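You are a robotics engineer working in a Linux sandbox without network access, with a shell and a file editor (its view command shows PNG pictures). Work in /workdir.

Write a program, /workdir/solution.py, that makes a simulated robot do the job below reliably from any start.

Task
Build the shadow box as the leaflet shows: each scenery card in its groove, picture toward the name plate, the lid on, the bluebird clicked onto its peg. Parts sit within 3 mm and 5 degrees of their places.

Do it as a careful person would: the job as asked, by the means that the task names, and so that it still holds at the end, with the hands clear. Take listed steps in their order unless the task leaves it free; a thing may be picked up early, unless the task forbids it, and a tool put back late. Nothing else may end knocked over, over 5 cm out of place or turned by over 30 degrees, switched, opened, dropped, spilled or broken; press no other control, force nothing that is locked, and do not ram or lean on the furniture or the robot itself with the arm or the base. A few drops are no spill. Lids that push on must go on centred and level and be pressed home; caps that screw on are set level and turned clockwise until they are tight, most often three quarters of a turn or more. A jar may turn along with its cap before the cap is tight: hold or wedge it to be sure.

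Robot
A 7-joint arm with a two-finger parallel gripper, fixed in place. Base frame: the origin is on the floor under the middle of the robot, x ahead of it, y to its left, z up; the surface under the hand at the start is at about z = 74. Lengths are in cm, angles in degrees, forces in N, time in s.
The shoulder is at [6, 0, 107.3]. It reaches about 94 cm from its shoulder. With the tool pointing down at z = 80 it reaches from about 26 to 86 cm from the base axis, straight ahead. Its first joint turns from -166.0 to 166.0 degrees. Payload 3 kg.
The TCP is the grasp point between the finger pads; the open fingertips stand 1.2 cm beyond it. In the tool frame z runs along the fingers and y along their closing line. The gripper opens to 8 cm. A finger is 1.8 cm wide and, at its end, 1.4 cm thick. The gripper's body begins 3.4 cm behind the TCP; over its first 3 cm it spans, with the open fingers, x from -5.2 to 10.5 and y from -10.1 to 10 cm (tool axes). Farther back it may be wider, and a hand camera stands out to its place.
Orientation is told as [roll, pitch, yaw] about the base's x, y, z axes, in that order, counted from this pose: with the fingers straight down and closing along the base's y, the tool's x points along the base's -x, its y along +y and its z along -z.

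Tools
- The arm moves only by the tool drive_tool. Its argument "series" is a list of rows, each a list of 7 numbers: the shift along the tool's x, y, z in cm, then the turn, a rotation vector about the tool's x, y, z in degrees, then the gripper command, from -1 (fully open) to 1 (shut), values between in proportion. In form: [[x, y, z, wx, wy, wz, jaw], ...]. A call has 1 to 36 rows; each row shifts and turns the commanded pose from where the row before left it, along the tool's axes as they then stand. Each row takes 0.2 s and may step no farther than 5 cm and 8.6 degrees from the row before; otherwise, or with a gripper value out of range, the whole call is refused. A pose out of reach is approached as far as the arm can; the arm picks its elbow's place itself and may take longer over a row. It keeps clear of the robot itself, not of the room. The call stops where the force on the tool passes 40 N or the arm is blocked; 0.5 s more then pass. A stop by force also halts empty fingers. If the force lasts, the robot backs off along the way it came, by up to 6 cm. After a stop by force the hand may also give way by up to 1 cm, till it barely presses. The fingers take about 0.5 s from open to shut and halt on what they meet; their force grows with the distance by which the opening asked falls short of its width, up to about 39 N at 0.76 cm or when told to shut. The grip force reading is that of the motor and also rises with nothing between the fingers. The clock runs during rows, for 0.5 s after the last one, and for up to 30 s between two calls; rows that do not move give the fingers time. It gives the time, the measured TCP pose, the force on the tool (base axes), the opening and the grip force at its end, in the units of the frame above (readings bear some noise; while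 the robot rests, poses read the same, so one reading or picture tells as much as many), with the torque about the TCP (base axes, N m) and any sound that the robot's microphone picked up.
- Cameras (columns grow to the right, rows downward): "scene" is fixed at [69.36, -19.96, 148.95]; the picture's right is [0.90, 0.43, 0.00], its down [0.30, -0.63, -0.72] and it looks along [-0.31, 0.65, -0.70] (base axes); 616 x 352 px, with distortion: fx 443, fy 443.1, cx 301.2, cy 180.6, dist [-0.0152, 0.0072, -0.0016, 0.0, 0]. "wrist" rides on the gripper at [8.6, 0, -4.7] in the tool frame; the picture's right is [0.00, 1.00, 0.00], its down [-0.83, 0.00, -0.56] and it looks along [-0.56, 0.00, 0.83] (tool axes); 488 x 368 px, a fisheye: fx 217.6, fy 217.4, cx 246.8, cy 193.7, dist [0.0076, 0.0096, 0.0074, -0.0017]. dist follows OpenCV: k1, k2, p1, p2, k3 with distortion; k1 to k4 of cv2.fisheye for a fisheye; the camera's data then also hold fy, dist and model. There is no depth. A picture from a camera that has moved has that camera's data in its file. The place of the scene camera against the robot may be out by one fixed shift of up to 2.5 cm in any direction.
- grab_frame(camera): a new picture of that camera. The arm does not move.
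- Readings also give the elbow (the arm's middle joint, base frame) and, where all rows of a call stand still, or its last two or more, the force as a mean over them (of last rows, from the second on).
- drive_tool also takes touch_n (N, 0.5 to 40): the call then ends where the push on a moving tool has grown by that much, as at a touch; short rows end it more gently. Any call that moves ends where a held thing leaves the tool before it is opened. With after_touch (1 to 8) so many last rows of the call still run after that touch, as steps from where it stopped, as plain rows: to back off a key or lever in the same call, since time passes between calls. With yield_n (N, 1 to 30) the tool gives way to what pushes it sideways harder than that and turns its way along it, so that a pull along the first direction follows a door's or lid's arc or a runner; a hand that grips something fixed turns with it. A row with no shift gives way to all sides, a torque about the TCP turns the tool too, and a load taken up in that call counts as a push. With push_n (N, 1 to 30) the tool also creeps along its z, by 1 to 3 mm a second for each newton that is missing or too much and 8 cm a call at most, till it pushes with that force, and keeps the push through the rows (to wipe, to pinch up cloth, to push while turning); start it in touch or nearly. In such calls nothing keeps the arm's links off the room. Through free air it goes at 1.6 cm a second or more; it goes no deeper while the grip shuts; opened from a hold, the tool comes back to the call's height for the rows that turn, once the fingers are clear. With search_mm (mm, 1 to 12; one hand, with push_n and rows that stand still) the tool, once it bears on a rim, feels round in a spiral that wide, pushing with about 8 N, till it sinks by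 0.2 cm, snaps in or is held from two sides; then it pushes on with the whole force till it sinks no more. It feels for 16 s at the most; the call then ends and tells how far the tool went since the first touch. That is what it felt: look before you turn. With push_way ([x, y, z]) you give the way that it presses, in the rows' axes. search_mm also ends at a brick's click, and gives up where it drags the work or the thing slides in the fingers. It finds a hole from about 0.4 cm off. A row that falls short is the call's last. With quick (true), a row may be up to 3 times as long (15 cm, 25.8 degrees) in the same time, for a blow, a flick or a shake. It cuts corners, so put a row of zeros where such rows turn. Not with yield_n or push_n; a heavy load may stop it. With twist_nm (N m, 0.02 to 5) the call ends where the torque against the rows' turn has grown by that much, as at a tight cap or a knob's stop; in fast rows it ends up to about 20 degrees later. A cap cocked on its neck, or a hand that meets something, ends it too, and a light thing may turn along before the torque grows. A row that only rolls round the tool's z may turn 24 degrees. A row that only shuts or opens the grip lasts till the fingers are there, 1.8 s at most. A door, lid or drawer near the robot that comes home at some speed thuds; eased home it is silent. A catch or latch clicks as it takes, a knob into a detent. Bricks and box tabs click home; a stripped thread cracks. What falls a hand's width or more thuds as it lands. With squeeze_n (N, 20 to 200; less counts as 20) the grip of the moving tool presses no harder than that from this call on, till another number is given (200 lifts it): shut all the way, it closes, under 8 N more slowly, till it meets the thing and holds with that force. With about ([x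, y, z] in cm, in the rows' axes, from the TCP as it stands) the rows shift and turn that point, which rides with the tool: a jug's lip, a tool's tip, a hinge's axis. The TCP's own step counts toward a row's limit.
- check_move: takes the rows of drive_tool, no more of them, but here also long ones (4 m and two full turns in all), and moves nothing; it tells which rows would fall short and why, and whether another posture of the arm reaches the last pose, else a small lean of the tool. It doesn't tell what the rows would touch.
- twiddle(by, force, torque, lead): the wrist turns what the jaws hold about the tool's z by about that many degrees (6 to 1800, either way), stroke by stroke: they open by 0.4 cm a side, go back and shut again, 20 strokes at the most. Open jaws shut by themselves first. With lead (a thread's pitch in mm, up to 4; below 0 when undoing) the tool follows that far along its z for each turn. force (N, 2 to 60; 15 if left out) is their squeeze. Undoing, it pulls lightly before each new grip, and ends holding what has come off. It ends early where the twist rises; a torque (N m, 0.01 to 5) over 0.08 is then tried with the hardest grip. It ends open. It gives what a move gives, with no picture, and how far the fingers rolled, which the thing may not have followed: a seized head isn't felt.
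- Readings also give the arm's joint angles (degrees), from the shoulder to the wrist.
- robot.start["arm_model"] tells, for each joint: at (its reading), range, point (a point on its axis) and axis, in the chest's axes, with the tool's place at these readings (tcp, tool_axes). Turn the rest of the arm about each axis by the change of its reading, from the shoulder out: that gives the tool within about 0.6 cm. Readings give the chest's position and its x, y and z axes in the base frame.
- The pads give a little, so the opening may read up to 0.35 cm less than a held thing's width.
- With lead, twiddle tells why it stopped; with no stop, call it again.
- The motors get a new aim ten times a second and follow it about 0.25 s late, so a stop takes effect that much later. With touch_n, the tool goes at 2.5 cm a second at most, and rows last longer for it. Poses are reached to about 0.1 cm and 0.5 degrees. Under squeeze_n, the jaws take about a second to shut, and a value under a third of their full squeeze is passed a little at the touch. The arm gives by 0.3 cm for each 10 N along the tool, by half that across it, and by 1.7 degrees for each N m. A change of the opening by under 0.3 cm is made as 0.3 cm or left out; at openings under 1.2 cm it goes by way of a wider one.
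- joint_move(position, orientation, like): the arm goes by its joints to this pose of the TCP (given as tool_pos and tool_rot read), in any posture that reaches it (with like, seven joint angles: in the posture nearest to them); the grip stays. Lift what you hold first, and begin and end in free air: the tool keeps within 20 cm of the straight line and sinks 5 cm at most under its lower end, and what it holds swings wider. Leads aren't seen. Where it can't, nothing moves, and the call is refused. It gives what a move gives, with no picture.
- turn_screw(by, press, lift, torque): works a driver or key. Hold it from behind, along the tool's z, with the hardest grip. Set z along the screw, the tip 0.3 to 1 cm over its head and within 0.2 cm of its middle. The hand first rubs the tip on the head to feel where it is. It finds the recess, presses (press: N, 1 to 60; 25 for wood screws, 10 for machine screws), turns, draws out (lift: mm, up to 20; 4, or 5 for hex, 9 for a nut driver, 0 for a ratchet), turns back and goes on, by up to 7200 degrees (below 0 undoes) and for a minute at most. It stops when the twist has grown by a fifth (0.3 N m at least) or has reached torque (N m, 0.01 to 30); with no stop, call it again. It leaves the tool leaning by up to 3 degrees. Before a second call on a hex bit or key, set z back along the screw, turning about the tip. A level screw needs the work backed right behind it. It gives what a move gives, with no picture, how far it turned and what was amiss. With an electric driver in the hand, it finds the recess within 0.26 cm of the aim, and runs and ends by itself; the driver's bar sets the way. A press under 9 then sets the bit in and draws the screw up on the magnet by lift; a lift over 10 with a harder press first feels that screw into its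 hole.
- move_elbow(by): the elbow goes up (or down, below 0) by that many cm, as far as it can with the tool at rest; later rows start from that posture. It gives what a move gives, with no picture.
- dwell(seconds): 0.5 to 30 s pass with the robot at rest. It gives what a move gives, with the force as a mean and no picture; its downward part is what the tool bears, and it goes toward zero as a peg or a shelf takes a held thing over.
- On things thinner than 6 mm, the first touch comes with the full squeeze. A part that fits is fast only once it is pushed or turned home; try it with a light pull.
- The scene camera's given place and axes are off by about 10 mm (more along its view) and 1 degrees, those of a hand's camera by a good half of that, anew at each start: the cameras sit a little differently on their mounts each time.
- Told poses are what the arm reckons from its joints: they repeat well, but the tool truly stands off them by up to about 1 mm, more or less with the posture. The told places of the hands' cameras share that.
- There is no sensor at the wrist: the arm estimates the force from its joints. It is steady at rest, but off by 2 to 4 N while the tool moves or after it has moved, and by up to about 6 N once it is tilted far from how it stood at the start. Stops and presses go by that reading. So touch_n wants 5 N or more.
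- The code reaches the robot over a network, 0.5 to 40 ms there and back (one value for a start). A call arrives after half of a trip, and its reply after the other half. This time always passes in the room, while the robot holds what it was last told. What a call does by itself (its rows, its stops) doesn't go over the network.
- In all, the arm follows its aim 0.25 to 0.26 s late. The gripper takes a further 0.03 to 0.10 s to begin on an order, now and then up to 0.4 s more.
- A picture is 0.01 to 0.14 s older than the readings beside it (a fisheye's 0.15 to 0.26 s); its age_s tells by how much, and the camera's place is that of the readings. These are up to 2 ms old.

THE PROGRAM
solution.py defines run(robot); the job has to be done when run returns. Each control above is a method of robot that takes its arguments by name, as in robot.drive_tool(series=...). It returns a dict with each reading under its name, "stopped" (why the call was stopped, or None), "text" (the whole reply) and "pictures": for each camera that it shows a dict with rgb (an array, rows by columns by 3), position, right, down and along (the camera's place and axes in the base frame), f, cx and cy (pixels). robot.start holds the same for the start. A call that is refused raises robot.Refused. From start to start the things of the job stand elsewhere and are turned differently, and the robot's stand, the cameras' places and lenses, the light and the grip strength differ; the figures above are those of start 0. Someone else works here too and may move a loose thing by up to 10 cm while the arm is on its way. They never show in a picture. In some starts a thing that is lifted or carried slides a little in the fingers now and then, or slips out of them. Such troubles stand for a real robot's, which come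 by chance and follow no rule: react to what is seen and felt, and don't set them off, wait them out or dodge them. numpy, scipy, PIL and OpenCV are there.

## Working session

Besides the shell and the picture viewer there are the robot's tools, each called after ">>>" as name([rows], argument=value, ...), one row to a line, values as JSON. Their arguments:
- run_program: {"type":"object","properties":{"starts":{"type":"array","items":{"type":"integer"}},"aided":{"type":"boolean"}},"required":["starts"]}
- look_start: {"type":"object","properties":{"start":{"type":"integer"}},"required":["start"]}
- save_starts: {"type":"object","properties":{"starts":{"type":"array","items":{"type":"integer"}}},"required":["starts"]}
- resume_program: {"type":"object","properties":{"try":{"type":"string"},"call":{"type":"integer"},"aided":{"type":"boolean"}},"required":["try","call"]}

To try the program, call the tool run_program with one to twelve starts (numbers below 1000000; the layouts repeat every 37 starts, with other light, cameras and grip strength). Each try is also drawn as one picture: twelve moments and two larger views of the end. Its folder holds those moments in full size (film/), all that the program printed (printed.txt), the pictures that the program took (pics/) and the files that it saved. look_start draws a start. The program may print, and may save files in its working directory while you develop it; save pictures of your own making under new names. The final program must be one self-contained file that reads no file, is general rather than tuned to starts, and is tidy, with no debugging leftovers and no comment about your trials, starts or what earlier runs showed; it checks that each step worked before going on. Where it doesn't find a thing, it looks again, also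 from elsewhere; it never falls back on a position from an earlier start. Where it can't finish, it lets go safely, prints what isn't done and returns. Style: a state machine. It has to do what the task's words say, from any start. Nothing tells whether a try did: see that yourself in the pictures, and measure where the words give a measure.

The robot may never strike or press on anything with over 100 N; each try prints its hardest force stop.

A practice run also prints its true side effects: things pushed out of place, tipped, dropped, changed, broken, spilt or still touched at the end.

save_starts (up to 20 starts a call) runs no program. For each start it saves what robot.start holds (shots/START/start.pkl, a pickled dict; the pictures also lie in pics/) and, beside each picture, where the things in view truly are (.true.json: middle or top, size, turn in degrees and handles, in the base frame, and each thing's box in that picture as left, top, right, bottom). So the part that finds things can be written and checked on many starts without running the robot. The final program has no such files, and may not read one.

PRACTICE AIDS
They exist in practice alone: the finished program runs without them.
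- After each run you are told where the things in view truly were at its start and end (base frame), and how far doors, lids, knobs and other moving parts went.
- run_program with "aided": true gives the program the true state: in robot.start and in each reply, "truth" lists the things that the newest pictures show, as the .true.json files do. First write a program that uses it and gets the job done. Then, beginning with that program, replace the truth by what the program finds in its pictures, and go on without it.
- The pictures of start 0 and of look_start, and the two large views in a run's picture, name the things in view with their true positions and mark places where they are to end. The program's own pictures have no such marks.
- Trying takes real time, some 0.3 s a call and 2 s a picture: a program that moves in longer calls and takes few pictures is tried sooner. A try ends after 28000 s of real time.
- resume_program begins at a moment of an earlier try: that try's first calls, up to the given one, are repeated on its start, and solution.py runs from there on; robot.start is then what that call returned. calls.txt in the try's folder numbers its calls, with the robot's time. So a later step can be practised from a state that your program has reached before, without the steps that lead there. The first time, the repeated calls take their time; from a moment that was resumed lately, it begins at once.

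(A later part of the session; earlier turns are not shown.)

View /workdir/runs/037_start31/film.png

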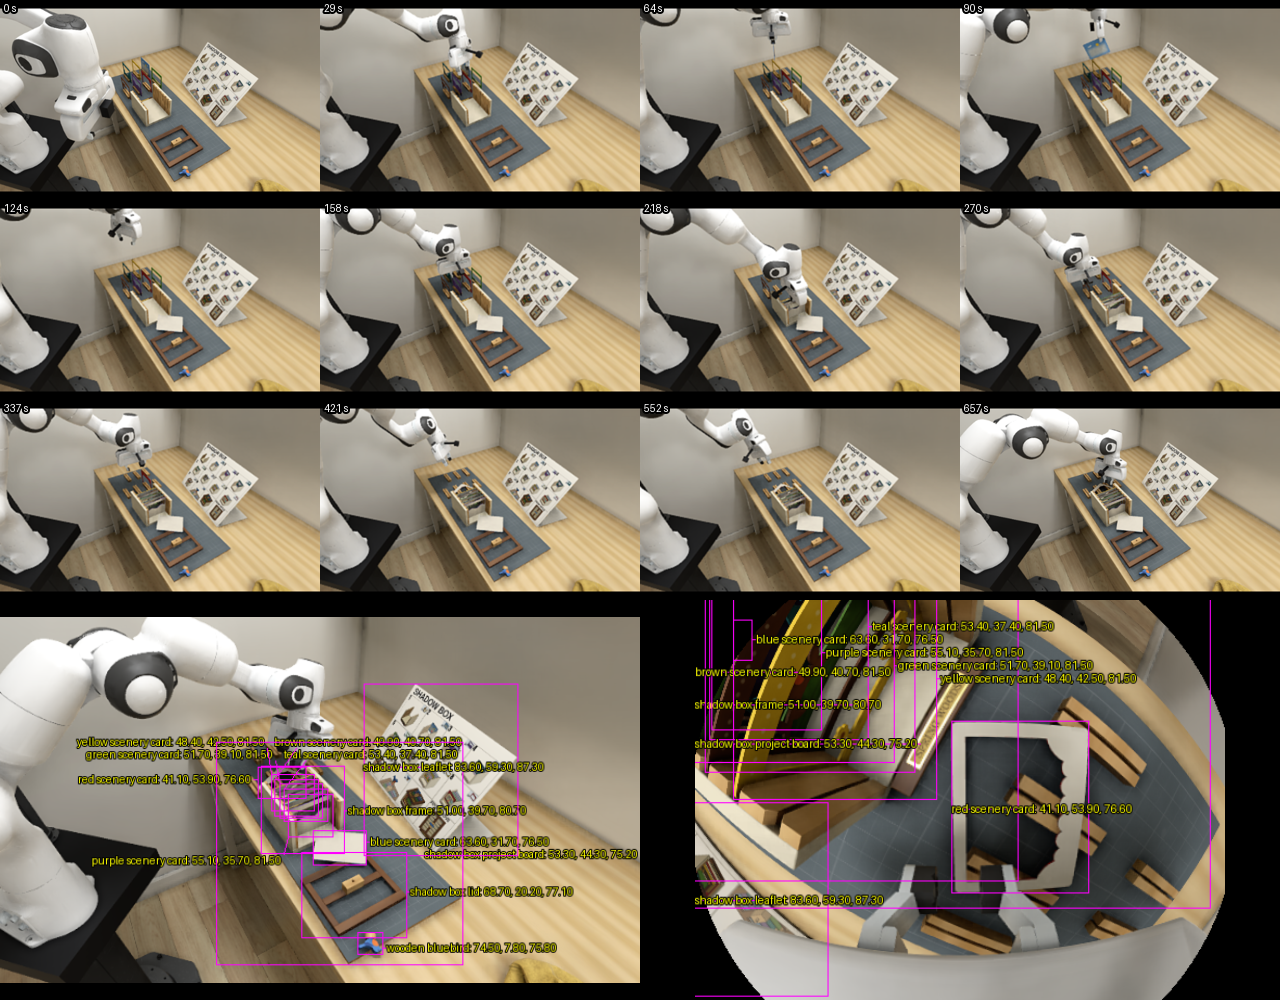

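```bash
cd /workdir; wc -l src/*; cat src/80_job.py
```

```text
    90 src/10_geom.py
    98 src/20_view.py
   134 src/30_shape.py
   186 src/40_kit.py
   313 src/50_match.py
   194 src/60_arm.py
   377 src/70_bench.py
   197 src/75_grips.py
   688 src/80_job.py
  2277 total


# ---------------------------------------------------------------- the job

PARTS = (*CARDS, "lid", "bird")


class Job:
    """A state machine: each state is a method that returns the next one. A setback leads to recover."""

    TRIES, STEPS = 8, 100  # for each part

    def __init__(self, robot):
        self.robot = robot
        self.arm = Arm(robot)
        self.bench = Bench(robot, self.arm)
        self.surveyed = False
        self.setbacks, self.steps = Counter(), Counter()
        self.boxed_in = set()  # loose cards that wait until the other cards are out of the way
        self.source = None  # where the tool took its load, and the opening it came in with
        self.knocked = False  # whether the load has met something since it was taken

    def run(self):
        state = self.survey
        while state:
            task = self.part if self.surveyed else "survey"
            self.steps[task] += 1
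            if self.steps[task] == self.STEPS:
                state = self.give_up
            try:
                state = state()
            except (Setback, self.robot.Refused, ValueError) as trouble:
                print(f"{task}: {trouble}")
                self.setbacks[task] += 1
                fallback = self.recover if self.setbacks[task] < self.TRIES else self.give_up
                state = {self.give_up: self.put_down, self.put_down: None, self.withdraw: None}.get(state, fallback)
        missing = [part for part in PARTS if part not in self.bench.placed]
        print("Not done: " + ", ".join(missing) if missing else "The shadow box is built.")

    @property
    def part(self):
        """The part whose turn it is."""
        left = [part for part in PARTS if part not in self.bench.placed]
        return next(iter([part for part in left if part in CARDS and part not in self.boxed_in] or left), None)

    def next_step(self):
        bench = self.bench
        if self.part in CARDS and bench.load:
            return self.slot_card if by_faces(bench.held) else self.lay_card
        if self.part in CARDS:
            return self.pick_card if self.part in bench.waiting else self.find_card
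        if self.part == "lid":
            return self.seat_lid if bench.load else self.pick_lid
        if self.part == "bird":
            return self.peg_bird if bench.load else self.find_bird
        return self.withdraw

    # ---- handling

    def shut_on(self, solids, place, opening, widths, firmly=True):
        """Shuts the fingers, gently at first, and checks that they meet the width of the thing."""
        arm, bench = self.arm, self.bench
        arm.grip(0, gently=True)
        if firmly and widths[0] < arm.width < widths[1]:
            arm.grip(0)
        if not widths[0] < arm.width < widths[1]:
            arm.grip(opening)
            raise Setback("the fingers did not get hold")
        bench.load, bench.held = solids, inverse(arm.tool) @ place
        self.source, self.knocked = (arm.tool, opening), False

    def take(self, solids, place, tool, opening, widths):
        """Comes down to the tool pose with the fingers at this opening, and shuts them."""
        self.arm.jaw = 1 - opening / 4
        self.arm.move(shift(z=3) @ tool, step=1.5)
        if self.arm.feel(self.arm.slid(tool)):
            raise Setback("the fingers met something")
        self.shut_on(solids, place, opening, widths)

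    def let_go(self, opening):
        self.arm.grip(opening)
        if self.arm.width < opening - 0.5:
            self.arm.grip(0, gently=True)
            raise Setback("the fingers do not open")
        self.bench.load = []

    def refit_load(self, shape, view, leeway, least):
        """Brings up to date how the load sits in the fingers, in which it may have slid down."""
        view.screens = view.screens[:1]
        seen = best_of(fit(shape, shift(z=-slide) @ self.arm.tool @ self.bench.held, [view], leeway, (10, 7, 5, 3, 2, 2))
                       for slide in (0, 0.6, 1.2))
        if seen.score > least:
            self.bench.held = inverse(self.arm.tool) @ seen.pose
        return seen.score > least

    def clear_for(self, grip, *but):
        """Whether the hand can come to this grip along its fingers, and from above."""
        bench, back = self.bench, grip.tool @ shift(z=-4)
        return (self.arm.reaches(grip.tool, back, shift(z=12) @ grip.tool)
                and gap(PALM + WRIST, grip.tool, GROUND, bench.board) > 0.5
                and all(bench.hand_room(grip.opening, grip.tool @ shift(z=-z), *but) > 0.2 + z / 20 for z in (0, 2))
                and bench.room(finger_solids(0.2), grip.tool, *but) > 0.2
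                and all(bench.hand_room(grip.opening, shift(z=z) @ back) > 0.3 for z in (0, 4)))

    def first_in_reach(self, grips):
        return next((grip for grip in islice(grips, 14) if self.bench.can_go(grip.tool)), None)

    # ---- finding things, at the start and after a setback

    def survey(self):
        bench = self.bench
        bench.mount, bench.frame, bench.lid, bench.bird, bench.waiting = np.eye(4), None, None, None, {}
        bench.board = search_board([View(picture) for picture in self.robot.start["pictures"].values()])
        if self.setbacks["survey"] > 1:
            bench.board = search_board(bench.sweep())
        views = bench.overview(self.fresh_spin("survey"))
        bench.find_board(views)
        bench.balance(views)
        bench.search_frame(views)
        bench.calibrate(views)
        bench.track_board(views)
        bench.sort_cards(CARDS, [shift(x, y) for x, y in STANDS])
        self.surveyed = True
        bench.search_lid(views, [0])
        bench.spot_bird(views)
        return self.next_step

    def fresh_spin(self, step):
        """Each new try looks from another side."""
        return (0, -45, -135, 45, -90)[self.setbacks[step] % 5]

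    def recover(self):
        """Gets the hand clear, and finds the board, the frame, the lid and the bird anew."""
        arm, bench, self.knocked = self.arm, self.bench, True
        if bench.load and arm.width < SHUT:
            bench.load = []
            if self.part in CARDS:
                card = arm.tool @ bench.held
                below = flat(*apply(card, CARD_MIDDLE)[:2], bench.board[2, 3], yaw_of(card))
                bench.fallen[self.part] = below @ turn(x=90) @ pose(-CARD_MIDDLE)
        with suppress(Setback):
            arm.move(arm.tool @ shift(z=-2 * (not bench.load)), step=0.7)
            arm.rise(4)
        arm.unroll()
        if not self.surveyed:
            return self.survey
        bench.untwist()
        bench.go(shift(z=1) @ arm.tool)
        if not bench.load:
            arm.jaw = -1.0
        views = bench.overview(self.fresh_spin(self.part))
        bench.track_board(views)
        if "lid" in bench.placed:
            bench.search_lid(views, [LID_SEAT])
            bench.frame = bench.frame_under_lid()
        else:
            bench.search_frame(views)
            if not (bench.load and self.part == "lid"):
                bench.search_lid(views, [0, LID_SEAT] if self.part == "lid" else [0])
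        if self.part and not (bench.load and self.part == "bird"):
            bench.spot_bird(views)
        return self.next_step

    def give_up(self):
        """Puts back what is in the hand."""
        if self.bench.load:
            tool, opening = self.source
            self.bench.go(shift(z=3) @ tool)
            self.arm.feel(tool, step=0.3)
            self.let_go(opening)
        return self.withdraw

    def put_down(self):
        """Lets go of the load right here, on whatever is under it."""
        arm = self.arm
        if arm.width > SHUT:
            arm.feel(shift(z=TABLE_LEVEL + 2 - arm.tool[2, 3]) @ arm.tool)
        self.let_go(min(arm.width + 2, 8))
        return self.withdraw

    def withdraw(self):
        self.arm.rise(6)
        self.bench.go(shift(z=1) @ self.arm.tool)
        return None

    # ---- the cards

    def choose_stand_grip(self, card):
        """The plainest grip that is in reach: how the fingers tip the card, and the tool's pose on it."""
        arm, bench, colour = self.arm, self.bench, self.part
        near, groove = np.sign(apply(inverse(card), arm.shoulder)), bench.groove(colour)
        spins = sorted((0, 180), key=lambda spin: max(abs(arm.roll(T @ plain_grip(spin))) for T in (card, groove)))
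        for (tip, offset, lean), spin in product(STAND_GRIPS, spins):
            tipped, grip = turn(x=-near[1] * tip), plain_grip(spin)
            if lean:
                grip = CARD_TOP @ shift(x=near[0] * offset, z=-0.3) @ turn(y=near[0] * lean) @ turn(z=spin) @ FLIP
            tool = card @ tipped @ grip
            if (arm.reaches(tool, shift(z=14.5) @ tool) and bench.hand_room(2.4, tool, colour) > 0.55
                    and bench.can_go(tool, shift(z=14.5) @ tool, groove @ plain_grip(spin))):
                return tipped, grip
        raise Setback("the card is out of reach")

    def pick_card(self):
        arm, bench, colour = self.arm, self.bench, self.part
        bench.untwist()
        card = bench.board @ bench.waiting[colour]
        tipped, grip = self.choose_stand_grip(card)
        near = np.sign(apply(inverse(card), arm.shoulder)[1])
        arm.jaw = -1.0
        views = [bench.look_from(card @ shift(y=near * 6.5, z=8) @ grip)]
        arm.move(card @ shift(y=near * 2.5, z=7) @ grip)
        views.append(bench.look())
        screens = bench.obstacles(colour, "stands")
        costs = dict(zip(bench.waiting, face_costs(card, bench.waiting, views, screens, STAND_LEANS)[0]))
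        if min(costs.values()) < min(costs[colour] - 0.15, 0.35):
            bench.sort_cards(list(bench.waiting), list(bench.waiting.values()))
            raise Setback("another card is in this stand")
        seen = best_of(fit(CARD_SHAPES[colour], card @ turn(x=lean), views, (1, 0.1, 0.05, 3, 0.05, 1), (6, 4, 3, 2, 2),
                           screens) for lean in STAND_LEANS)
        if seen.score < 0.55:
            bench.fallen[colour] = bench.board @ bench.waiting.pop(colour)
            raise Setback("the card is not in its stand")
        front, back = face_costs(seen.pose, [colour], views, screens)[:, 0]
        if back < front - 0.2:
            bench.waiting[colour] = bench.waiting[colour] @ turn(z=180)
            raise Setback("the card faces the other way")
        card = upright(seen.pose) @ tipped
        self.take([card_solid(colour)], card, card @ grip, 2.4, CARD_FACES)
        bench.held = centred(bench.held)
        del bench.waiting[colour]
        arm.move(card @ shift(z=2.2) @ inverse(card) @ arm.tool, step=0.5)
        return self.slot_card

    def regrip_card(self):
        """Stands the card on the mat, loose between the fingers, and slides these along it to a better grip."""
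        arm, bench, colour = self.arm, self.bench, self.part
        stance, grip = next_regrip(bench.held)
        ends = arm.tool[:3, 3], bench.frame[:3, 3]

        def bother(card):
            return sum(norm(apply(card, CARD_MIDDLE) - end) for end in ends) / 10 + abs(arm.roll(card @ grip)) / 60

        def suits(card):
            tools = card @ inverse(bench.held), card @ grip
            return (np.all(np.abs(apply(inverse(bench.board) @ card, corners_of(bench.load))[:, :2])
                           < (BOARD_LENGTH / 2 - 1, BOARD_WIDTH / 2 - 1))
                    and all(arm.stretch(T) < 66 and abs(arm.roll(T)) < 135 for T in tools)
                    and bench.room(bench.load, card) > 2.5 and all(bench.hand_room(NARROW, T) > 1.5 for T in tools)
                    and bench.can_go(*tools))

        cards = (spot @ turn(z=yaw) @ stance for spot in bench.mat_spots(4) for yaw in range(0, 360, 30))
        card = next(filter(suits, sorted(cards, key=bother)), None)
        if card is None:
            raise Setback("there is no room to stand the card")
        bench.go(shift(z=4) @ card @ inverse(bench.held))
        touched = arm.feel(shift(z=-5.5) @ arm.tool, step=0.3)
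        spot = upright(arm.tool @ bench.held @ inverse(stance))
        if not touched or spot[2, 3] - bench.board[2, 3] > 2.4:
            raise Setback("the card does not stand on the mat")
        spot[2, 3] = bench.board[2, 3]
        source = self.source
        self.let_go(NARROW)
        bench.fallen[colour] = card = spot @ stance
        deeper = min(apply(card, corners_of([card_solid(colour)]))[:, 2].max() - arm.tool[2, 3], 0)
        arm.move(shift(z=deeper) @ arm.tool, card @ grip, step=1)
        self.shut_on([card_solid(colour)], card, NARROW, CARD_FACES)
        bench.held, self.source = centred(bench.held), source
        del bench.fallen[colour]
        return self.slot_card

    def slot_card(self):
        """The card has little play between the walls, so it goes in aslant, one lower corner after the other."""
        arm, bench, colour = self.arm, self.bench, self.part
        depth, near = FRAME_HEIGHT - FRAME_FLOOR, np.sign(apply(inverse(bench.frame), arm.shoulder)[0])
        corner = shift(x=near * CARD_WIDTH / 2)

        def tool_for(height, aside=0.0, slant=0.0):
            card = shift(near * aside, 0, height) @ corner @ turn(y=near * slant) @ inverse(corner)
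            return bench.groove(colour) @ card @ inverse(bench.held)

        def height():
            return (arm.tool @ bench.held)[2, 3] - bench.groove(colour)[2, 3]

        if not is_plain(bench.held):
            return self.regrip_card
        view = bench.look_from(tool_for(depth + 3) @ shift(x=-4))
        bench.track_frame(view)
        view.screens = []
        seen = (fit_knocked_card if self.knocked else fit_held_card)(view, arm.tool @ bench.held, colour)
        if seen.score > 0.5:
            bench.held = inverse(arm.tool) @ seen.pose
        if not is_plain(bench.held):
            return self.regrip_card
        arm.move(tool_for(depth + 1.5, -0.3, 8), step=2)
        bench.track_frame(bench.look())
        tip, middle = (bench.held @ corner)[:3, 3], apply(bench.held, CARD_MIDDLE)
        stuck = (arm.feel(*(arm.slid(tool_for(depth + z, -0.3, 8), tip) for z in (1.2, -0.9)), force=10, step=0.25)
                 or arm.feel(tool_for(depth - 0.9, 0.1, 8), tool_for(depth - 1.3, 0.2), force=10, step=0.25)
                 or arm.feel(*(arm.slid(tool_for(z), middle) for z in (depth - 1.8, 0.1)), force=10))
        if stuck and height() > 2.4:
            arm.rise(depth + 2 - height())
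            raise Setback("the card does not go into its groove")
        self.let_go(NARROW)
        bench.fallen[colour] = bench.groove(colour)
        arm.rise(8)
        return self.check_card

    def check_card(self):
        """Looks from the name plate's side for the card's picture, down in its groove."""
        arm, bench, colour = self.arm, self.bench, self.part
< truncated lines 322-380 >
...grip(grip.opening)
            raise Setback("the fingers did not get hold")
        arm.move(*swing_path(card, grip), step=0.5)
        self.shut_on([card_solid(colour)], arm.tool @ grip.held, grip.opening, CARD_FACES)
        self.source = grip.tool, grip.opening
        del bench.fallen[colour]
        arm.rise(3)
        return self.slot_card

    def postpone_card(self):
        if self.part in self.boxed_in or not self.bench.waiting:
            raise Setback("there is no way to take the card")
        self.boxed_in.add(self.part)
        return self.next_step

    def drag_card(self):
        """Slides the lying card under the fingertips till it juts out over the board's edge."""
        arm, bench, colour = self.arm, self.bench, self.part
        card = bench.fallen[colour]
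        lying = laid_flat(card, bench.board)
        column = [box((-CARD_WIDTH / 2, CARD_WIDTH / 2), (-3, 3), (0, CARD_HEIGHT))]

        def tool_along(way):
            shifts = [pose(share * way) for share in np.linspace(0, 1, int(norm(way)) + 2)]
            rooms = np.minimum([bench.room(column, T @ lying, colour) for T in shifts], 0.3)
            if rooms[-1] < 0.3 or np.any(rooms < np.maximum.accumulate(rooms) - 0.2):
                return None
            point = apply(card, CARD_MIDDLE + 1.2 * unit(way) @ lying[:3, :3]) + 1.3 * UP
            tools = (pose(point, arm.axes_at(point, spin, (0, 0, 0))) for spin in range(-180, 91, 30))
            tool = next((tool for tool in sorted(tools, key=lambda T: abs(arm.roll(T)))
                         if arm.reaches(tool, shifts[-1] @ tool)
                         and all(bench.hand_room(0, T @ tool, colour) > 0.4 for T in shifts)), None)
            if tool is not None and self.first_in_reach(self.free_face_grips(shifts[-1] @ lying)):
                return tool if bench.can_go(tool, shifts[-1] @ tool) else None

        for way in ways_to_edge(lying, bench.board) if abs(card[2, 1]) > 0.85 else ():
            tool = tool_along(way)
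            if tool is not None:
                break
        else:
            return self.postpone_card
        arm.jaw = 1.0
        bench.go(shift(z=2.5) @ tool)
        if not arm.feel(shift(z=-1.5) @ tool, force=6, step=0.25):
            raise Setback("the card is not where it was")
        arm.drive(arm.still(4) + arm.rows_through(arm.lines(arm.tool, [pose(way) @ arm.tool], 0.8)), push_n=7)
        bench.fallen[colour] = pose(way) @ lying
        arm.rise(2)
        return self.recover

    def pinch_card(self):
        """Lifts the lying card by one of its borders."""
        arm, bench, colour = self.arm, self.bench, self.part
        card = bench.fallen[colour]
        free = (grip for grip in border_pinches(colour, card, bench.board)
                if gap(PALM + WRIST, grip.tool, [card_solid(colour)], card) > 0.3 and self.clear_for(grip, colour))
        grip = self.first_in_reach(free)
        if grip is None:
            return self.postpone_card
        arm.jaw = 1 - grip.opening / 4
        bench.go(grip.tool @ shift(z=-4))
        arm.move(grip.tool @ shift(z=-1.8), step=1)
        arm.feel(arm.slid(grip.tool @ shift(z=-1)), arm.slid(shift(z=-0.4) @ grip.tool), force=6, step=0.15)
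        if arm.tool[2, 3] > grip.tool[2, 3] + 0.4:
            raise Setback("the fingers met something")
        self.shut_on([card_solid(colour)], card, grip.opening, (grip.width - 0.35, grip.width + 0.3), firmly=False)
        del bench.fallen[colour]
        arm.rise(4)
        return self.lay_card

    def lay_card(self):
        """Lays the pinched card on top of the frame, where the fingers can get at its faces."""
        arm, bench, colour = self.arm, self.bench, self.part
        opening, choices = self.source[1], []

        def tool_over(perch):
            tool = perch @ inverse(bench.held)
            return next((shift(z=z) @ tool for z in np.arange(0.2, 1.5, 0.1)
                         if bench.hand_room(opening, shift(z=z) @ tool) > 0.1), None)

        for index, perch in enumerate(perches(bench.frame, arm.tool @ bench.held)):
            tool = tool_over(perch)
            grip = tool is not None and arm.reaches(tool, shift(z=6) @ tool) and next(self.free_face_grips(perch), None)
            if grip:
                choices.append((grip.cost + tool[2, 3] + abs(arm.roll(tool)) / 200, index, tool, perch))
        for _, _, tool, perch in sorted(choices):
            if bench.can_go(tool) and self.first_in_reach(self.free_face_grips(perch)):
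                break
        else:
            raise Setback("there is no way to lay the card on the frame")
        frame = bench.frame
        bench.track_frame(bench.look_from(shift(z=5) @ tool))
        tool, perch = (bench.frame @ inverse(frame) @ T for T in (tool, perch))
        arm.move(shift(z=1.5) @ tool, step=1)
        arm.feel(arm.slid(tool), step=0.25)
        self.let_go(opening)
        bench.fallen[colour] = perch
        arm.move(arm.tool @ shift(z=-3), step=0.7)
        return self.find_card

    # ---- the lid

    def lid_seat(self):
        """Of the two ways round that the held lid can go on, the one that suits the arm."""
        seats = [self.bench.frame @ shift(z=LID_SEAT) @ turn(z=flip) for flip in (0, 180)]
        return min(seats, key=lambda seat: abs(self.arm.roll(seat @ inverse(self.bench.held))))

    def choose_lid_grip(self):
        """A grip on the lid's block, across or along it, and the width that goes with it."""
        arm, bench = self.arm, self.bench
        choices = []
        for spin, lean in product((90, 270, 0, 180), (0, 14, -14, 26, -26)):
            grip = shift(z=abs(lean) / 70) @ LID_GRIP @ turn(z=spin) @ FLIP @ turn(y=lean)
            width, tool = 2.2 if spin % 180 else 4.8, bench.lid @ grip
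            seats = [bench.frame @ shift(z=LID_SEAT + 8) @ turn(z=flip) @ grip for flip in (0, 180)]
            if arm.reaches(tool, shift(z=14.5) @ tool) and any(map(arm.reaches, seats)):
                room = min(bench.hand_room(width + 2.4, shift(z=z) @ tool, "lid") for z in (0, 5))
                if room > 0.5:
                    merit = min(room, 2.5) - abs(arm.roll(tool)) / 200 - width / 5 - abs(lean) / 10
                    choices.append((merit, grip, width))
        if not choices:
            raise Setback("the lid is out of reach")
        return max(choices, key=lambda choice: choice[0])[1:]

    def pick_lid(self):
        arm, bench = self.arm, self.bench
        bench.untwist()
        grip, width = self.choose_lid_grip()
        arm.jaw = -1.0
        bench.track_lid(bench.look_from(shift(z=13) @ bench.lid @ grip))
        arm.move(shift(z=5) @ bench.lid @ grip, step=2)
        bench.track_lid(bench.look())
        self.take(LID.solids, bench.lid, bench.lid @ grip, width + 2.4, (width - 0.4, width + 0.3))
        bench.lid = None
        arm.rise(3)
        return self.seat_lid

    def seat_lid(self):
        arm, bench = self.arm, self.bench

        def tool_for(height):
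            return shift(z=height) @ self.lid_seat() @ inverse(bench.held)

        def height():
            return (arm.tool @ bench.held)[2, 3] - self.lid_seat()[2, 3]

        def refit(view):
            if not self.refit_load(LID, view, (0.5, 0.5, 0.5, 5, 5, 5), 0.5):
                raise Setback("the lid does not sit in the fingers as it did")

        refit(bench.look_from(tool_for(8)))
        bench.track_frame(bench.look())
        arm.move(tool_for(2.5), step=2)
        refit(bench.look())
        arm.feel(*(arm.slid(tool_for(z), bench.held[:3, 3]) for z in (1.6, -1.0)), step=0.25)
        if height() > 0.4:
            refit(bench.look())
        if height() > 0.4:
            arm.seek(4)
        if height() > 0.4:
            raise Setback("the lid does not go on")
        arm.press(20)
        self.let_go(arm.width + 2)
        bench.lid = self.lid_seat()
        arm.rise(9)
        bench.track_lid(bench.look())
        miss = difference(self.lid_seat(), bench.lid)
        if abs(miss[2]) > 0.35 or norm(miss[3:5]) > 1.5:
            raise Setback("the lid is not level on the frame")
        bench.frame = bench.frame_under_lid()
        bench.placed.append("lid")
        return self.next_step

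    # ---- the bird

    def bird_seat(self):
        return flat(*apply(self.bench.lid, (0, 0, LID_BLOCK)), yaw_of(self.bench.frame_under_lid()))

    def find_bird(self):
        self.arm.jaw = -1.0
        self.bench.untwist()
        self.bench.search_bird()
        return self.pick_bird if lean_of(self.bench.bird) < 20 else self.pinch_bird

    def free_pinches(self, grips):
        """Of these grips on the bird, the ones that have room; the best first."""
        arm, choices = self.arm, []
        for grip in grips:
            if arm.reaches(grip.tool, shift(z=15) @ grip.tool):
                room = min(self.bench.hand_room(grip.opening, shift(z=z) @ grip.tool, "bird") for z in (0, 5, 10))
                strain = abs(arm.roll(grip.tool)) / 150 + max(arm.stretch(grip.tool) - 64, 0) / 4
                choices += [grip._replace(cost=grip.cost - min(room, 3) / 2 + strain)] * bool(room > 0.7)
        return sorted(choices, key=lambda grip: grip.cost)

    def pinch_bird(self):
        arm, bench = self.arm, self.bench
        grip = self.first_in_reach(self.free_pinches(bird_pinches(bench.bird, bench.board)))
        if grip is None:
            raise Setback("the bird is out of reach")
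        view = bench.look_from(shift(z=5) @ grip.tool)
        seen = fit(BIRD, bench.bird, [view], (0.3, 0.3, 0.1, 3, 3, 3), (6, 4, 3, 2, 2), bench.obstacles("bird"))
        if seen.score < 0.5:
            raise Setback("the bird is not where it was")
        self.take(BIRD.solids, bench.bird, grip.tool, grip.opening, grip.width)
        bench.bird = None
        arm.rise(4)
        return self.set_down_bird

    def set_down_bird(self):
        """Stands the bird on a free part of the mat, or, where this grip cannot, lays it there."""
        arm, bench = self.arm, self.bench
        self.refit_load(BIRD, bench.look(), (0.3, 0.3, 0.3, 8, 8, 8), 0.5)
        rest = standing(bench.held, 22)
        next_grips = [Grip(0, BIRD_GRIP @ turn(z=spin) @ FLIP, None, 4, None) for spin in (0, 180)]
        if rest is None:
            bird = arm.tool @ bench.held
            rest = resting(turn(z=-yaw_of(bird)) @ pose(axes=bird[:3, :3]), bench.held)
            lying = shift(z=1.2) @ turn(x=np.copysign(BIRD_LYING, rest[2, 1]))
            next_grips = [g for g in bird_pinches(lying, np.eye(4)) if standing(g.held, 14) is not None]
        grip = rest @ inverse(bench.held)

        def bother(spot):
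            crosswise = abs(np.cross(spot[:3, 0], unit(spot[:3, 3] - arm.shoulder))[2])
            return (5 * crosswise + abs(arm.roll(spot @ grip)) / 150 + abs(arm.stretch(spot @ grip) - 55) / 10
                    - min(norm(spot[:2, 3] - bench.frame[:2, 3]), 30) / 4)

        def suits(spot):
            return (arm.reaches(spot @ grip) and bench.room(BIRD_BULK, spot) > 5
                    and bench.hand_room(7.5, spot @ grip) > 1.5
                    and self.free_pinches(g._replace(tool=spot @ g.tool) for g in next_grips)
                    and bench.can_go(spot @ grip))

        spots = sorted((spot @ turn(z=yaw) for spot in bench.mat_spots(8) for yaw in range(0, 360, 15)), key=bother)
        spot = next(filter(suits, spots), None)
        if spot is None:
            raise Setback("there is no room to set the bird down")
        bench.go(shift(z=3) @ spot @ grip)
        arm.feel(arm.slid(spot @ grip), step=0.3)
        if arm.tool[2, 3] - (spot @ grip)[2, 3] > 1.6:
            raise Setback("something is in the way on the mat")
        self.let_go(7.5)
        bench.expect_bird(arm.tool @ bench.held)
        arm.rise(5)
        return self.find_bird

    def pick_bird(self):
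        """Takes the standing bird from above by its flat sides."""
        arm, bench = self.arm, self.bench
        bird = upright(bench.bird)
        grips = [BIRD_GRIP @ turn(z=spin) @ FLIP for spin in (0, 180)]
        grip = min(grips, key=lambda g: max(100, *(abs(arm.roll(T @ g)) for T in (bird, bench.frame))))
        if bench.hand_room(4, bird @ grip, "bird") < 0.5:
            raise Setback("there is no room to take the bird")
        view = bench.look_from(shift(z=5) @ bird @ grip)
        seen = fit(BIRD, bird, [view], (0.5, 0.5, 0.05, 0.1, 0.1, 5), (6, 4, 3, 2, 2))
        if seen.score < 0.5:
            raise Setback("the bird is not where it was")
        bird = upright(seen.pose)
        self.take(BIRD.solids, bird, bird @ grip, 4, (1.0, 1.7))
        bench.held, bench.bird = centred(bench.held), None
        if norm(difference(self.bird_seat(), bird)[:3]) < 0.5:
            return self.press_bird
        arm.rise(3)
        return self.peg_bird

    def peg_bird(self):
        arm, bench = self.arm, self.bench

        def tool_for(height):
            return shift(z=height) @ self.bird_seat() @ inverse(bench.held)

        def correct(view):
            bench.track_lid(view)
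            self.refit_load(BIRD, view, (0.02, 0.02, 0.3, 0.3, 2, 0.3), 0.45)

        def on_peg():
            return arm.heard("snap", "click") or difference(self.bird_seat(), arm.tool @ bench.held)[2] < 0.65

        if not by_faces(bench.held) or lean_of(bench.held @ FLIP) > 15:
            return self.set_down_bird
        correct(bench.look_from(tool_for(7)))
        arm.move(tool_for(2.6), step=2)
        correct(bench.look())
        arm.sounds.clear()
        arm.feel(*(arm.slid(tool_for(z), bench.held[:3, 3]) for z in (1.6, -0.6)), step=0.2)
        if not on_peg():
            arm.seek(4)
        if not on_peg():
            raise Setback("the socket does not find the peg")
        return self.press_bird

    def press_bird(self):
        arm, bench = self.arm, self.bench
        askew = difference(self.bird_seat(), arm.tool @ bench.held)[5]
        if abs(askew) > 2:
            arm.move(arm.tool @ turn(z=askew))
        for force in (16, 24, 32):
            if not arm.heard("snap", "click"):
                arm.press(force)
        arm.press(8)
        self.let_go(4)
        bench.expect_bird(self.bird_seat())
        arm.rise(8)
        return self.check_bird

    def check_bird(self):
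        arm, bench = self.arm, self.bench
        spin = arm.spin_and_tilt(arm.tool)[0]
        views = [bench.look_from(arm.gaze(apply(bench.bird, (0, 0, 2)), 18, spin, sideways)) for sideways in (20, -20)]
        bench.track_lid(views[-1])
        seen = fit(BIRD, self.bird_seat(), views, (0.3, 0.3, 0.3, 3, 3, 5), (6, 4, 3, 2, 2))
        miss = difference(self.bird_seat(), seen.pose)
        if seen.score < 0.5 or norm(miss[:3]) > 0.3 or norm(miss[3:]) > 5 or not arm.heard("snap", "click"):
            raise Setback("the bird is not clicked onto its peg")
        bench.placed.append("bird")
        return self.next_step


def run(robot):
    Job(robot).run()
```

```bash
cd /workdir; sed -n 318,384p src/80_job.py; cat src/75_grips.py
```

```text
            if seen.score > 0.5 and abs(difference(groove, seen.pose)[2]) < 0.4 and front < back:
                return self.card_done()
        raise Setback("the card is not in its groove")

    def card_done(self):
        del self.bench.fallen[self.part]
        self.bench.placed.append(self.part)
        return self.next_step

    # ---- a card that has got loose

    def find_card(self):
        bench, colour = self.bench, self.part
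        self.arm.jaw = -1.0
        bench.search_card(colour, self.fresh_spin(colour))
        card = bench.fallen[colour]
        miss = difference(bench.groove(colour), card)
        if norm(miss[:3]) < 0.4 and norm(miss[3:]) < 4:
            return self.card_done()
        for x, y in STANDS:
            miss = difference(bench.board @ shift(x, y), card)
            if abs(miss[0]) < 4.5 and norm(miss[1:3]) < 0.5 and lean_of(card) < 5:
                bench.waiting[colour] = inverse(bench.board) @ upright(bench.fallen.pop(colour))
                return self.pick_card
        return self.lift_card

    def free_face_grips(self, card):
        """The grips by the faces that have room, and that lead on to the groove."""
        arm, bench, colour = self.arm, self.bench, self.part
        return (grip for grip in face_grips(colour, card)
                if arm.reaches(bench.groove(colour) @ plain_grip(spin_of(grip.held)))
                and gap(PALM + WRIST, np.eye(4), [card_solid(colour)], grip.held) > 0.3
                and gap(finger_solids(grip.opening), grip.tool, GROUND, bench.board) > 0.1
                and all(self.clear_for(grip._replace(tool=T), colour) for T in (grip.tool, before_edge(card, grip)))
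                and all(bench.hand_room(0.2, T, colour) > 0.2 for T in swing_path(card, grip)))

    def lift_card(self):
        """Takes the loose card by its faces, if there is room for that."""
        arm, bench, colour = self.arm, self.bench, self.part
        card = bench.fallen[colour]
        grip = self.first_in_reach(self.free_face_grips(card))
        if grip is None:
            return self.drag_card if colour == "blue" else self.pinch_card
        arm.jaw = 1 - grip.opening / 4
        before = before_edge(card, grip)
        bench.go(before @ shift(z=-4))
        arm.move(before @ shift(z=-1.5), step=1)
        if arm.feel(before, force=6, step=0.2) or arm.feel(grip.tool, force=6, step=0.2):
            raise Setback("the fingers met something")
        arm.grip(0, gently=True)
        if not SHUT < arm.width < 1.4 * grip.width + 0.3:
            arm.grip(grip.opening)
            raise Setback("the fingers did not get hold")
        arm.move(*swing_path(card, grip), step=0.5)
        self.shut_on([card_solid(colour)], arm.tool @ grip.held, grip.opening, CARD_FACES)
        self.source = grip.tool, grip.opening
        del bench.fallen[colour]
        arm.rise(3)
        return self.slot_card

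    def postpone_card(self):
        if self.part in self.boxed_in or not self.bench.waiting:
            raise Setback("there is no way to take the card")
        self.boxed_in.add(self.part)
        return self.next_step

    def drag_card(self):


# ---------------------------------------------------------------- grips

LID_GRIP = shift(z=2.65)
BIRD_GRIP = shift(z=2.5)
CARD_FACES = (0.06, 0.4)  # the widths that the fingers may read on a card
SHUT = 0.03  # under this width the fingers hold nothing
NARROW = 1.25  # an opening at which the fingers fit between two other cards

# On a card in its stand, ever further from the plain grip: tip in the stand, way off centre, lean of the hand.
STAND_GRIPS = ((0, 0, 0), (0, 4, 12), (0, 4.5, 20), (0, 5.2, 32), (1.2, 5.4, 33), (2.2, 5.6, 34))

CARD_EDGES = (0, 90, -90, 180)
# For each skew of the fingers to a card's faces: how far the lower pad reaches past the card's edge.
SKEWS = {0: 1.8, 15: 1.7, 25: 1.55, 35: 1.4, 45: 1.15}

Grip = namedtuple("Grip", "cost tool held opening width edge", defaults=[None])


def plain_grip(spin):
    """Straight down on the middle of a card's upper edge."""
    return CARD_TOP @ shift(z=-0.7) @ turn(z=spin) @ FLIP


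def spin_of(held):
    return 180 * (held[1, 1] < 0)


def centred(held):
    """A flat thing's pose in the tool's axes once the pads have centred it and turned it parallel to themselves."""
    x, z = (held[:3, k] * (1, 0, 1) for k in (0, 2))
    return pose(held[:3, 3] * (1, 0, 1), Rotation.from_matrix(np.c_[x, np.cross(z, x), z]).as_matrix())


def is_plain(held):
    """Whether a card hangs straight from the middle of its upper edge."""
    return lean_of(held @ FLIP) < 3 and abs(inverse(held)[0, 3]) < 1.0


def by_faces(held):
    return abs(held[1, 1]) > 0.7


def lowest(solids, place):
    return apply(place, corners_of(solids))[:, 2].min()


def ground_under(points, board):
    """The level of the mat if any of the points is over it or nearly so, and else that of the table."""
    over = np.all(np.abs(apply(inverse(board), points)[:, :2]) < (BOARD_LENGTH / 2 + 0.4, BOARD_WIDTH / 2 + 0.4), axis=1)
    return board[2, 3] - BOARD_THICKNESS * (not over.any())


def card_edge(angle):
    """The edge that is turned this far from the upper one: its middle with z outward, its length, the way across."""
    length, across = (CARD_HEIGHT, CARD_WIDTH) if angle % 180 else (CARD_WIDTH, CARD_HEIGHT)
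    return pose(CARD_MIDDLE) @ turn(y=angle) @ shift(z=across / 2), length, across


def next_regrip(held):
    """How to stand a card that is held like this, and the grip to slide to: corner by corner, toward the plain one."""
    def strain(angle):
        tool = inverse(held @ card_edge(angle)[0])
        return max(-2.5 - tool[2, 3], 0) + max(lean_of(tool @ FLIP) - 50, 0) / 10 + abs(angle) / 1000

    angle = min(CARD_EDGES, key=strain)
    edge, length, across = card_edge(angle)
    way = np.copysign(1, -angle if angle % 180 else inverse(held @ edge)[0, 3])
    corner = edge @ shift(x=way * (length / 2 - 1.2), z=-0.9) @ turn(y=way * 45) @ turn(z=spin_of(held)) @ FLIP
    return shift(z=across) @ inverse(edge), corner if angle else plain_grip(spin_of(held))


def face_grips(colour, card):
    """Ways to take a loose card by its faces at an edge, the best first.

    The fingers may come at a skew from the side that looks up. As they rise, the card swings in between them.
    """
    side, grips = 1 if card[2, 1] > 0 else -1, []
    for angle, skew, lean, offset in product(CARD_EDGES, SKEWS, (0, 15, -15, 30, -30, 45, -45), (0, 0.5, -0.5, 1, -1)):
        if lean * offset < 0:
            continue
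        edge, length, _ = card_edge(angle)
        cos, sin, depth = np.cos(np.radians(skew)), np.sin(np.radians(skew)), SKEWS[skew]
        if skew and colour != "blue":
            depth = ((CARD_STILE if angle % 180 else CARD_RAIL) - 0.2) * cos - CARD_THICKNESS / 2 * sin
        width, swing = (depth * sin + CARD_THICKNESS) / cos, turn(x=-side * skew)
        cost = skew / 15 + abs(lean) / 15 + 2 * abs(offset) + abs(angle) / 25
        for opening, spin in product((max(2.4, width + 1.2),) if skew else (2.4, NARROW), (0, 180)):
            tool = (card @ edge @ shift(offset * (length / 2 - 1.1), -side * CARD_THICKNESS / 2) @ swing
                    @ shift(0, side * width / 2, -depth / 2) @ turn(y=lean) @ shift(z=1.2 - depth / 2) @ turn(z=spin) @ FLIP)
            held, tilt = centred(inverse(tool) @ card @ edge @ swing @ inverse(edge)), lean_of(tool @ FLIP)
            if tilt < 76:
                grips.append(Grip(cost + max(tilt - 45, 0) / 20 + (opening == NARROW) / 2, tool, held, opening, width, angle))
    return sorted(grips, key=lambda grip: grip.cost)


def before_edge(card, grip):
    """The tool's pose from which the fingers slide onto the card, along its faces."""
    return pose(0.8 * (card @ card_edge(grip.edge)[0])[:3, 2]) @ grip.tool


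def swing_path(card, grip):
    """The tool's poses while the card swings in between the fingers, about the edge across from them."""
    foot = (card @ card_edge(grip.edge + 180)[0])[:3, 3]
    spin = rotation_vector((grip.tool @ grip.held @ inverse(card))[:3, :3])
    return [pose(foot + rotation(share * spin) @ (grip.tool[:3, 3] - foot) + 0.5 * share * UP, grip.tool[:3, :3])
            for share in (0.25, 0.5, 0.75, 1)]


def laid_flat(card, board):
    """The card's pose once it has sunk down on the mat."""
    normal = card[:3, 1] * np.sign(card[2, 1])
    axes = Rotation.align_vectors([UP], [normal])[0].as_matrix() @ card[:3, :3]
    return pose((*apply(card, CARD_MIDDLE)[:2], board[2, 3] + CARD_THICKNESS / 2), axes) @ pose(-CARD_MIDDLE)


def ways_to_edge(card, board):
    """Shifts by which a card that lies on the mat comes to jut out over the board's edge; the shortest first."""
    for distance, heading in product(range(1, 30), range(0, 360, 15)):
        way = distance * board[:3, :3] @ rotation((0, 0, heading))[:, 0]
        corners = apply(inverse(board) @ pose(way) @ card, card_solid(CARDS[0]).corners)
        if 1.8 < np.max(np.abs(corners[:, :2]) - (BOARD_LENGTH / 2, BOARD_WIDTH / 2)) < 3.3:
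            yield way


def border_pinches(colour, card, board):
    """Ways to pinch a border of a lying card, one finger outside it and one in the window; the best first."""
    sites = [((x, 0, z), 0, CARD_STILE) for x in (-6, 6) for z in (2.6, 3.8, 5, 6.2, 7.4)]
    sites += [((x, 0, z), 2, CARD_RAIL) for x in (-4, -2, 0, 1.2, 4) for z in (0.65, 9.35)]
    normal, solids, grips = card[:3, 1] * np.sign(card[2, 1]), pierced_card(colour), []
    for (site, axis, width), lean, level in product(sites, (0, 20, -20, 35, -35, 45, -45), (True, False)):
        slope = np.degrees(np.arcsin(min(abs(card[2, axis]), 1)))
        if slope > 22 if level else not 12 < slope < 60:
            continue
        closing = unit(card[:3, axis] * (1, 1, not level))
        down = rotation(lean * closing) @ unit(closing * closing[2] - UP)
        along = np.cross(closing, down)
        slant = np.degrees(np.arcsin(along @ normal))
        tip = 1.2 * down - 0.9 * along * np.clip(slant / 10, -1, 1)
        tool = pose(apply(card, site) - tip - 0.7 * normal, np.c_[along, closing, down])
        opening = width + 0.7
        tips = apply(tool, grid((-0.9, 0.9), (-opening / 2 - 1.4, opening / 2 + 1.4), 1.2))
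        raised = max(ground_under(tips, board) - tips[:, 2].min(), 0)
        tool = shift(z=raised) @ tool
        if abs(slant) < 50 and raised < 0.75 and gap(finger_solids(opening), tool, solids, card) > 0.15:
            cost = abs(slant) / 15 + abs(lean) / 40 + norm(site - CARD_MIDDLE) / 3 + 2 * raised
            grips += [Grip(cost, T, inverse(T) @ card, opening, width) for T in (tool, tool @ turn(z=180))]
    return sorted(grips, key=lambda grip: grip.cost)


def perches(frame, card):
    """Where a card could lie across the frame's walls, with the same face up as now."""
    face = turn(z=180 * (card[2, 1] < 0))
    return [frame @ turn(z=end) @ shift(y=y, z=FRAME_HEIGHT + CARD_THICKNESS / 2) @ turn(x=90) @ face @ pose(-CARD_MIDDLE)
            for y in (-5.1, -2.5, 0, 2.5) for end in (0, 180)]


def resting(bird, held):
    """The held bird's pose, raised or lowered until it or a finger is just over level zero."""
    fingers = lowest(finger_solids(7.5), bird @ inverse(held))
    return shift(z=-min(lowest(BIRD.solids, bird) - 0.1, fingers - 0.2)) @ bird


def standing(held, most):
    """The most upright rest that the hand can give the bird, from which it rocks onto its base; or None."""
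    for tilt in sorted(range(-most, most + 1, 2), key=abs):
        bird = resting(turn(x=tilt), held)
        tool = bird @ inverse(held)
        if lowest(PALM + WRIST, tool) > 0.6 and lean_of(tool @ FLIP) < 60:
            return bird
    return None


def bird_pinches(bird, board):
    """Ways to take the lying bird.

    A hand that leans toward the head and pinches beak and tail can stand it up; any other can only move it.
    """
    along = unit(bird[:3, 0] * (1, 1, 0))
    head = np.cross(along, UP) * np.sign(np.cross(along, UP) @ bird[:3, 2])
    for middle, closing, toward, opening, widths in (((0, 0, BIRD_TIPS), along, head, 7.5, (4.0, 5.2)),
                                                     ((-0.3, 0, 1.5), head, along, 6.6, (2.4, 4.1))):
        middle = apply(bird, middle)
        for lean, side in product((-30, -15, 0, 15, 22, 28, 36, 44), (1, -1)):
            down = -np.cos(np.radians(lean)) * UP - np.sin(np.radians(lean)) * toward
            axes = np.c_[np.cross(side * closing, down), side * closing, down]
            for height in np.arange(0.5, 1.6, 0.1):
                tool = pose(middle + height * UP, axes)
                if gap(finger_solids(opening) + finger_solids(widths[0]), tool, GROUND, board) > 0.17:
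                    break
            overlap = BIRD_THICKNESS / 2 - height + np.abs(axes[2, ::2]) @ (0.9, 1.2)
            if overlap > 0.5 and lowest(PALM + WRIST, tool) > board[2, 3] + 0.6:
                held = inverse(tool) @ bird
                rest = standing(held, 18)
                cost = (abs(lean) / 30 if rest is None else lean_of(rest) / 20 - 6) - 2 * min(overlap, 1.1)
                yield Grip(cost, tool, held, opening, widths)
```

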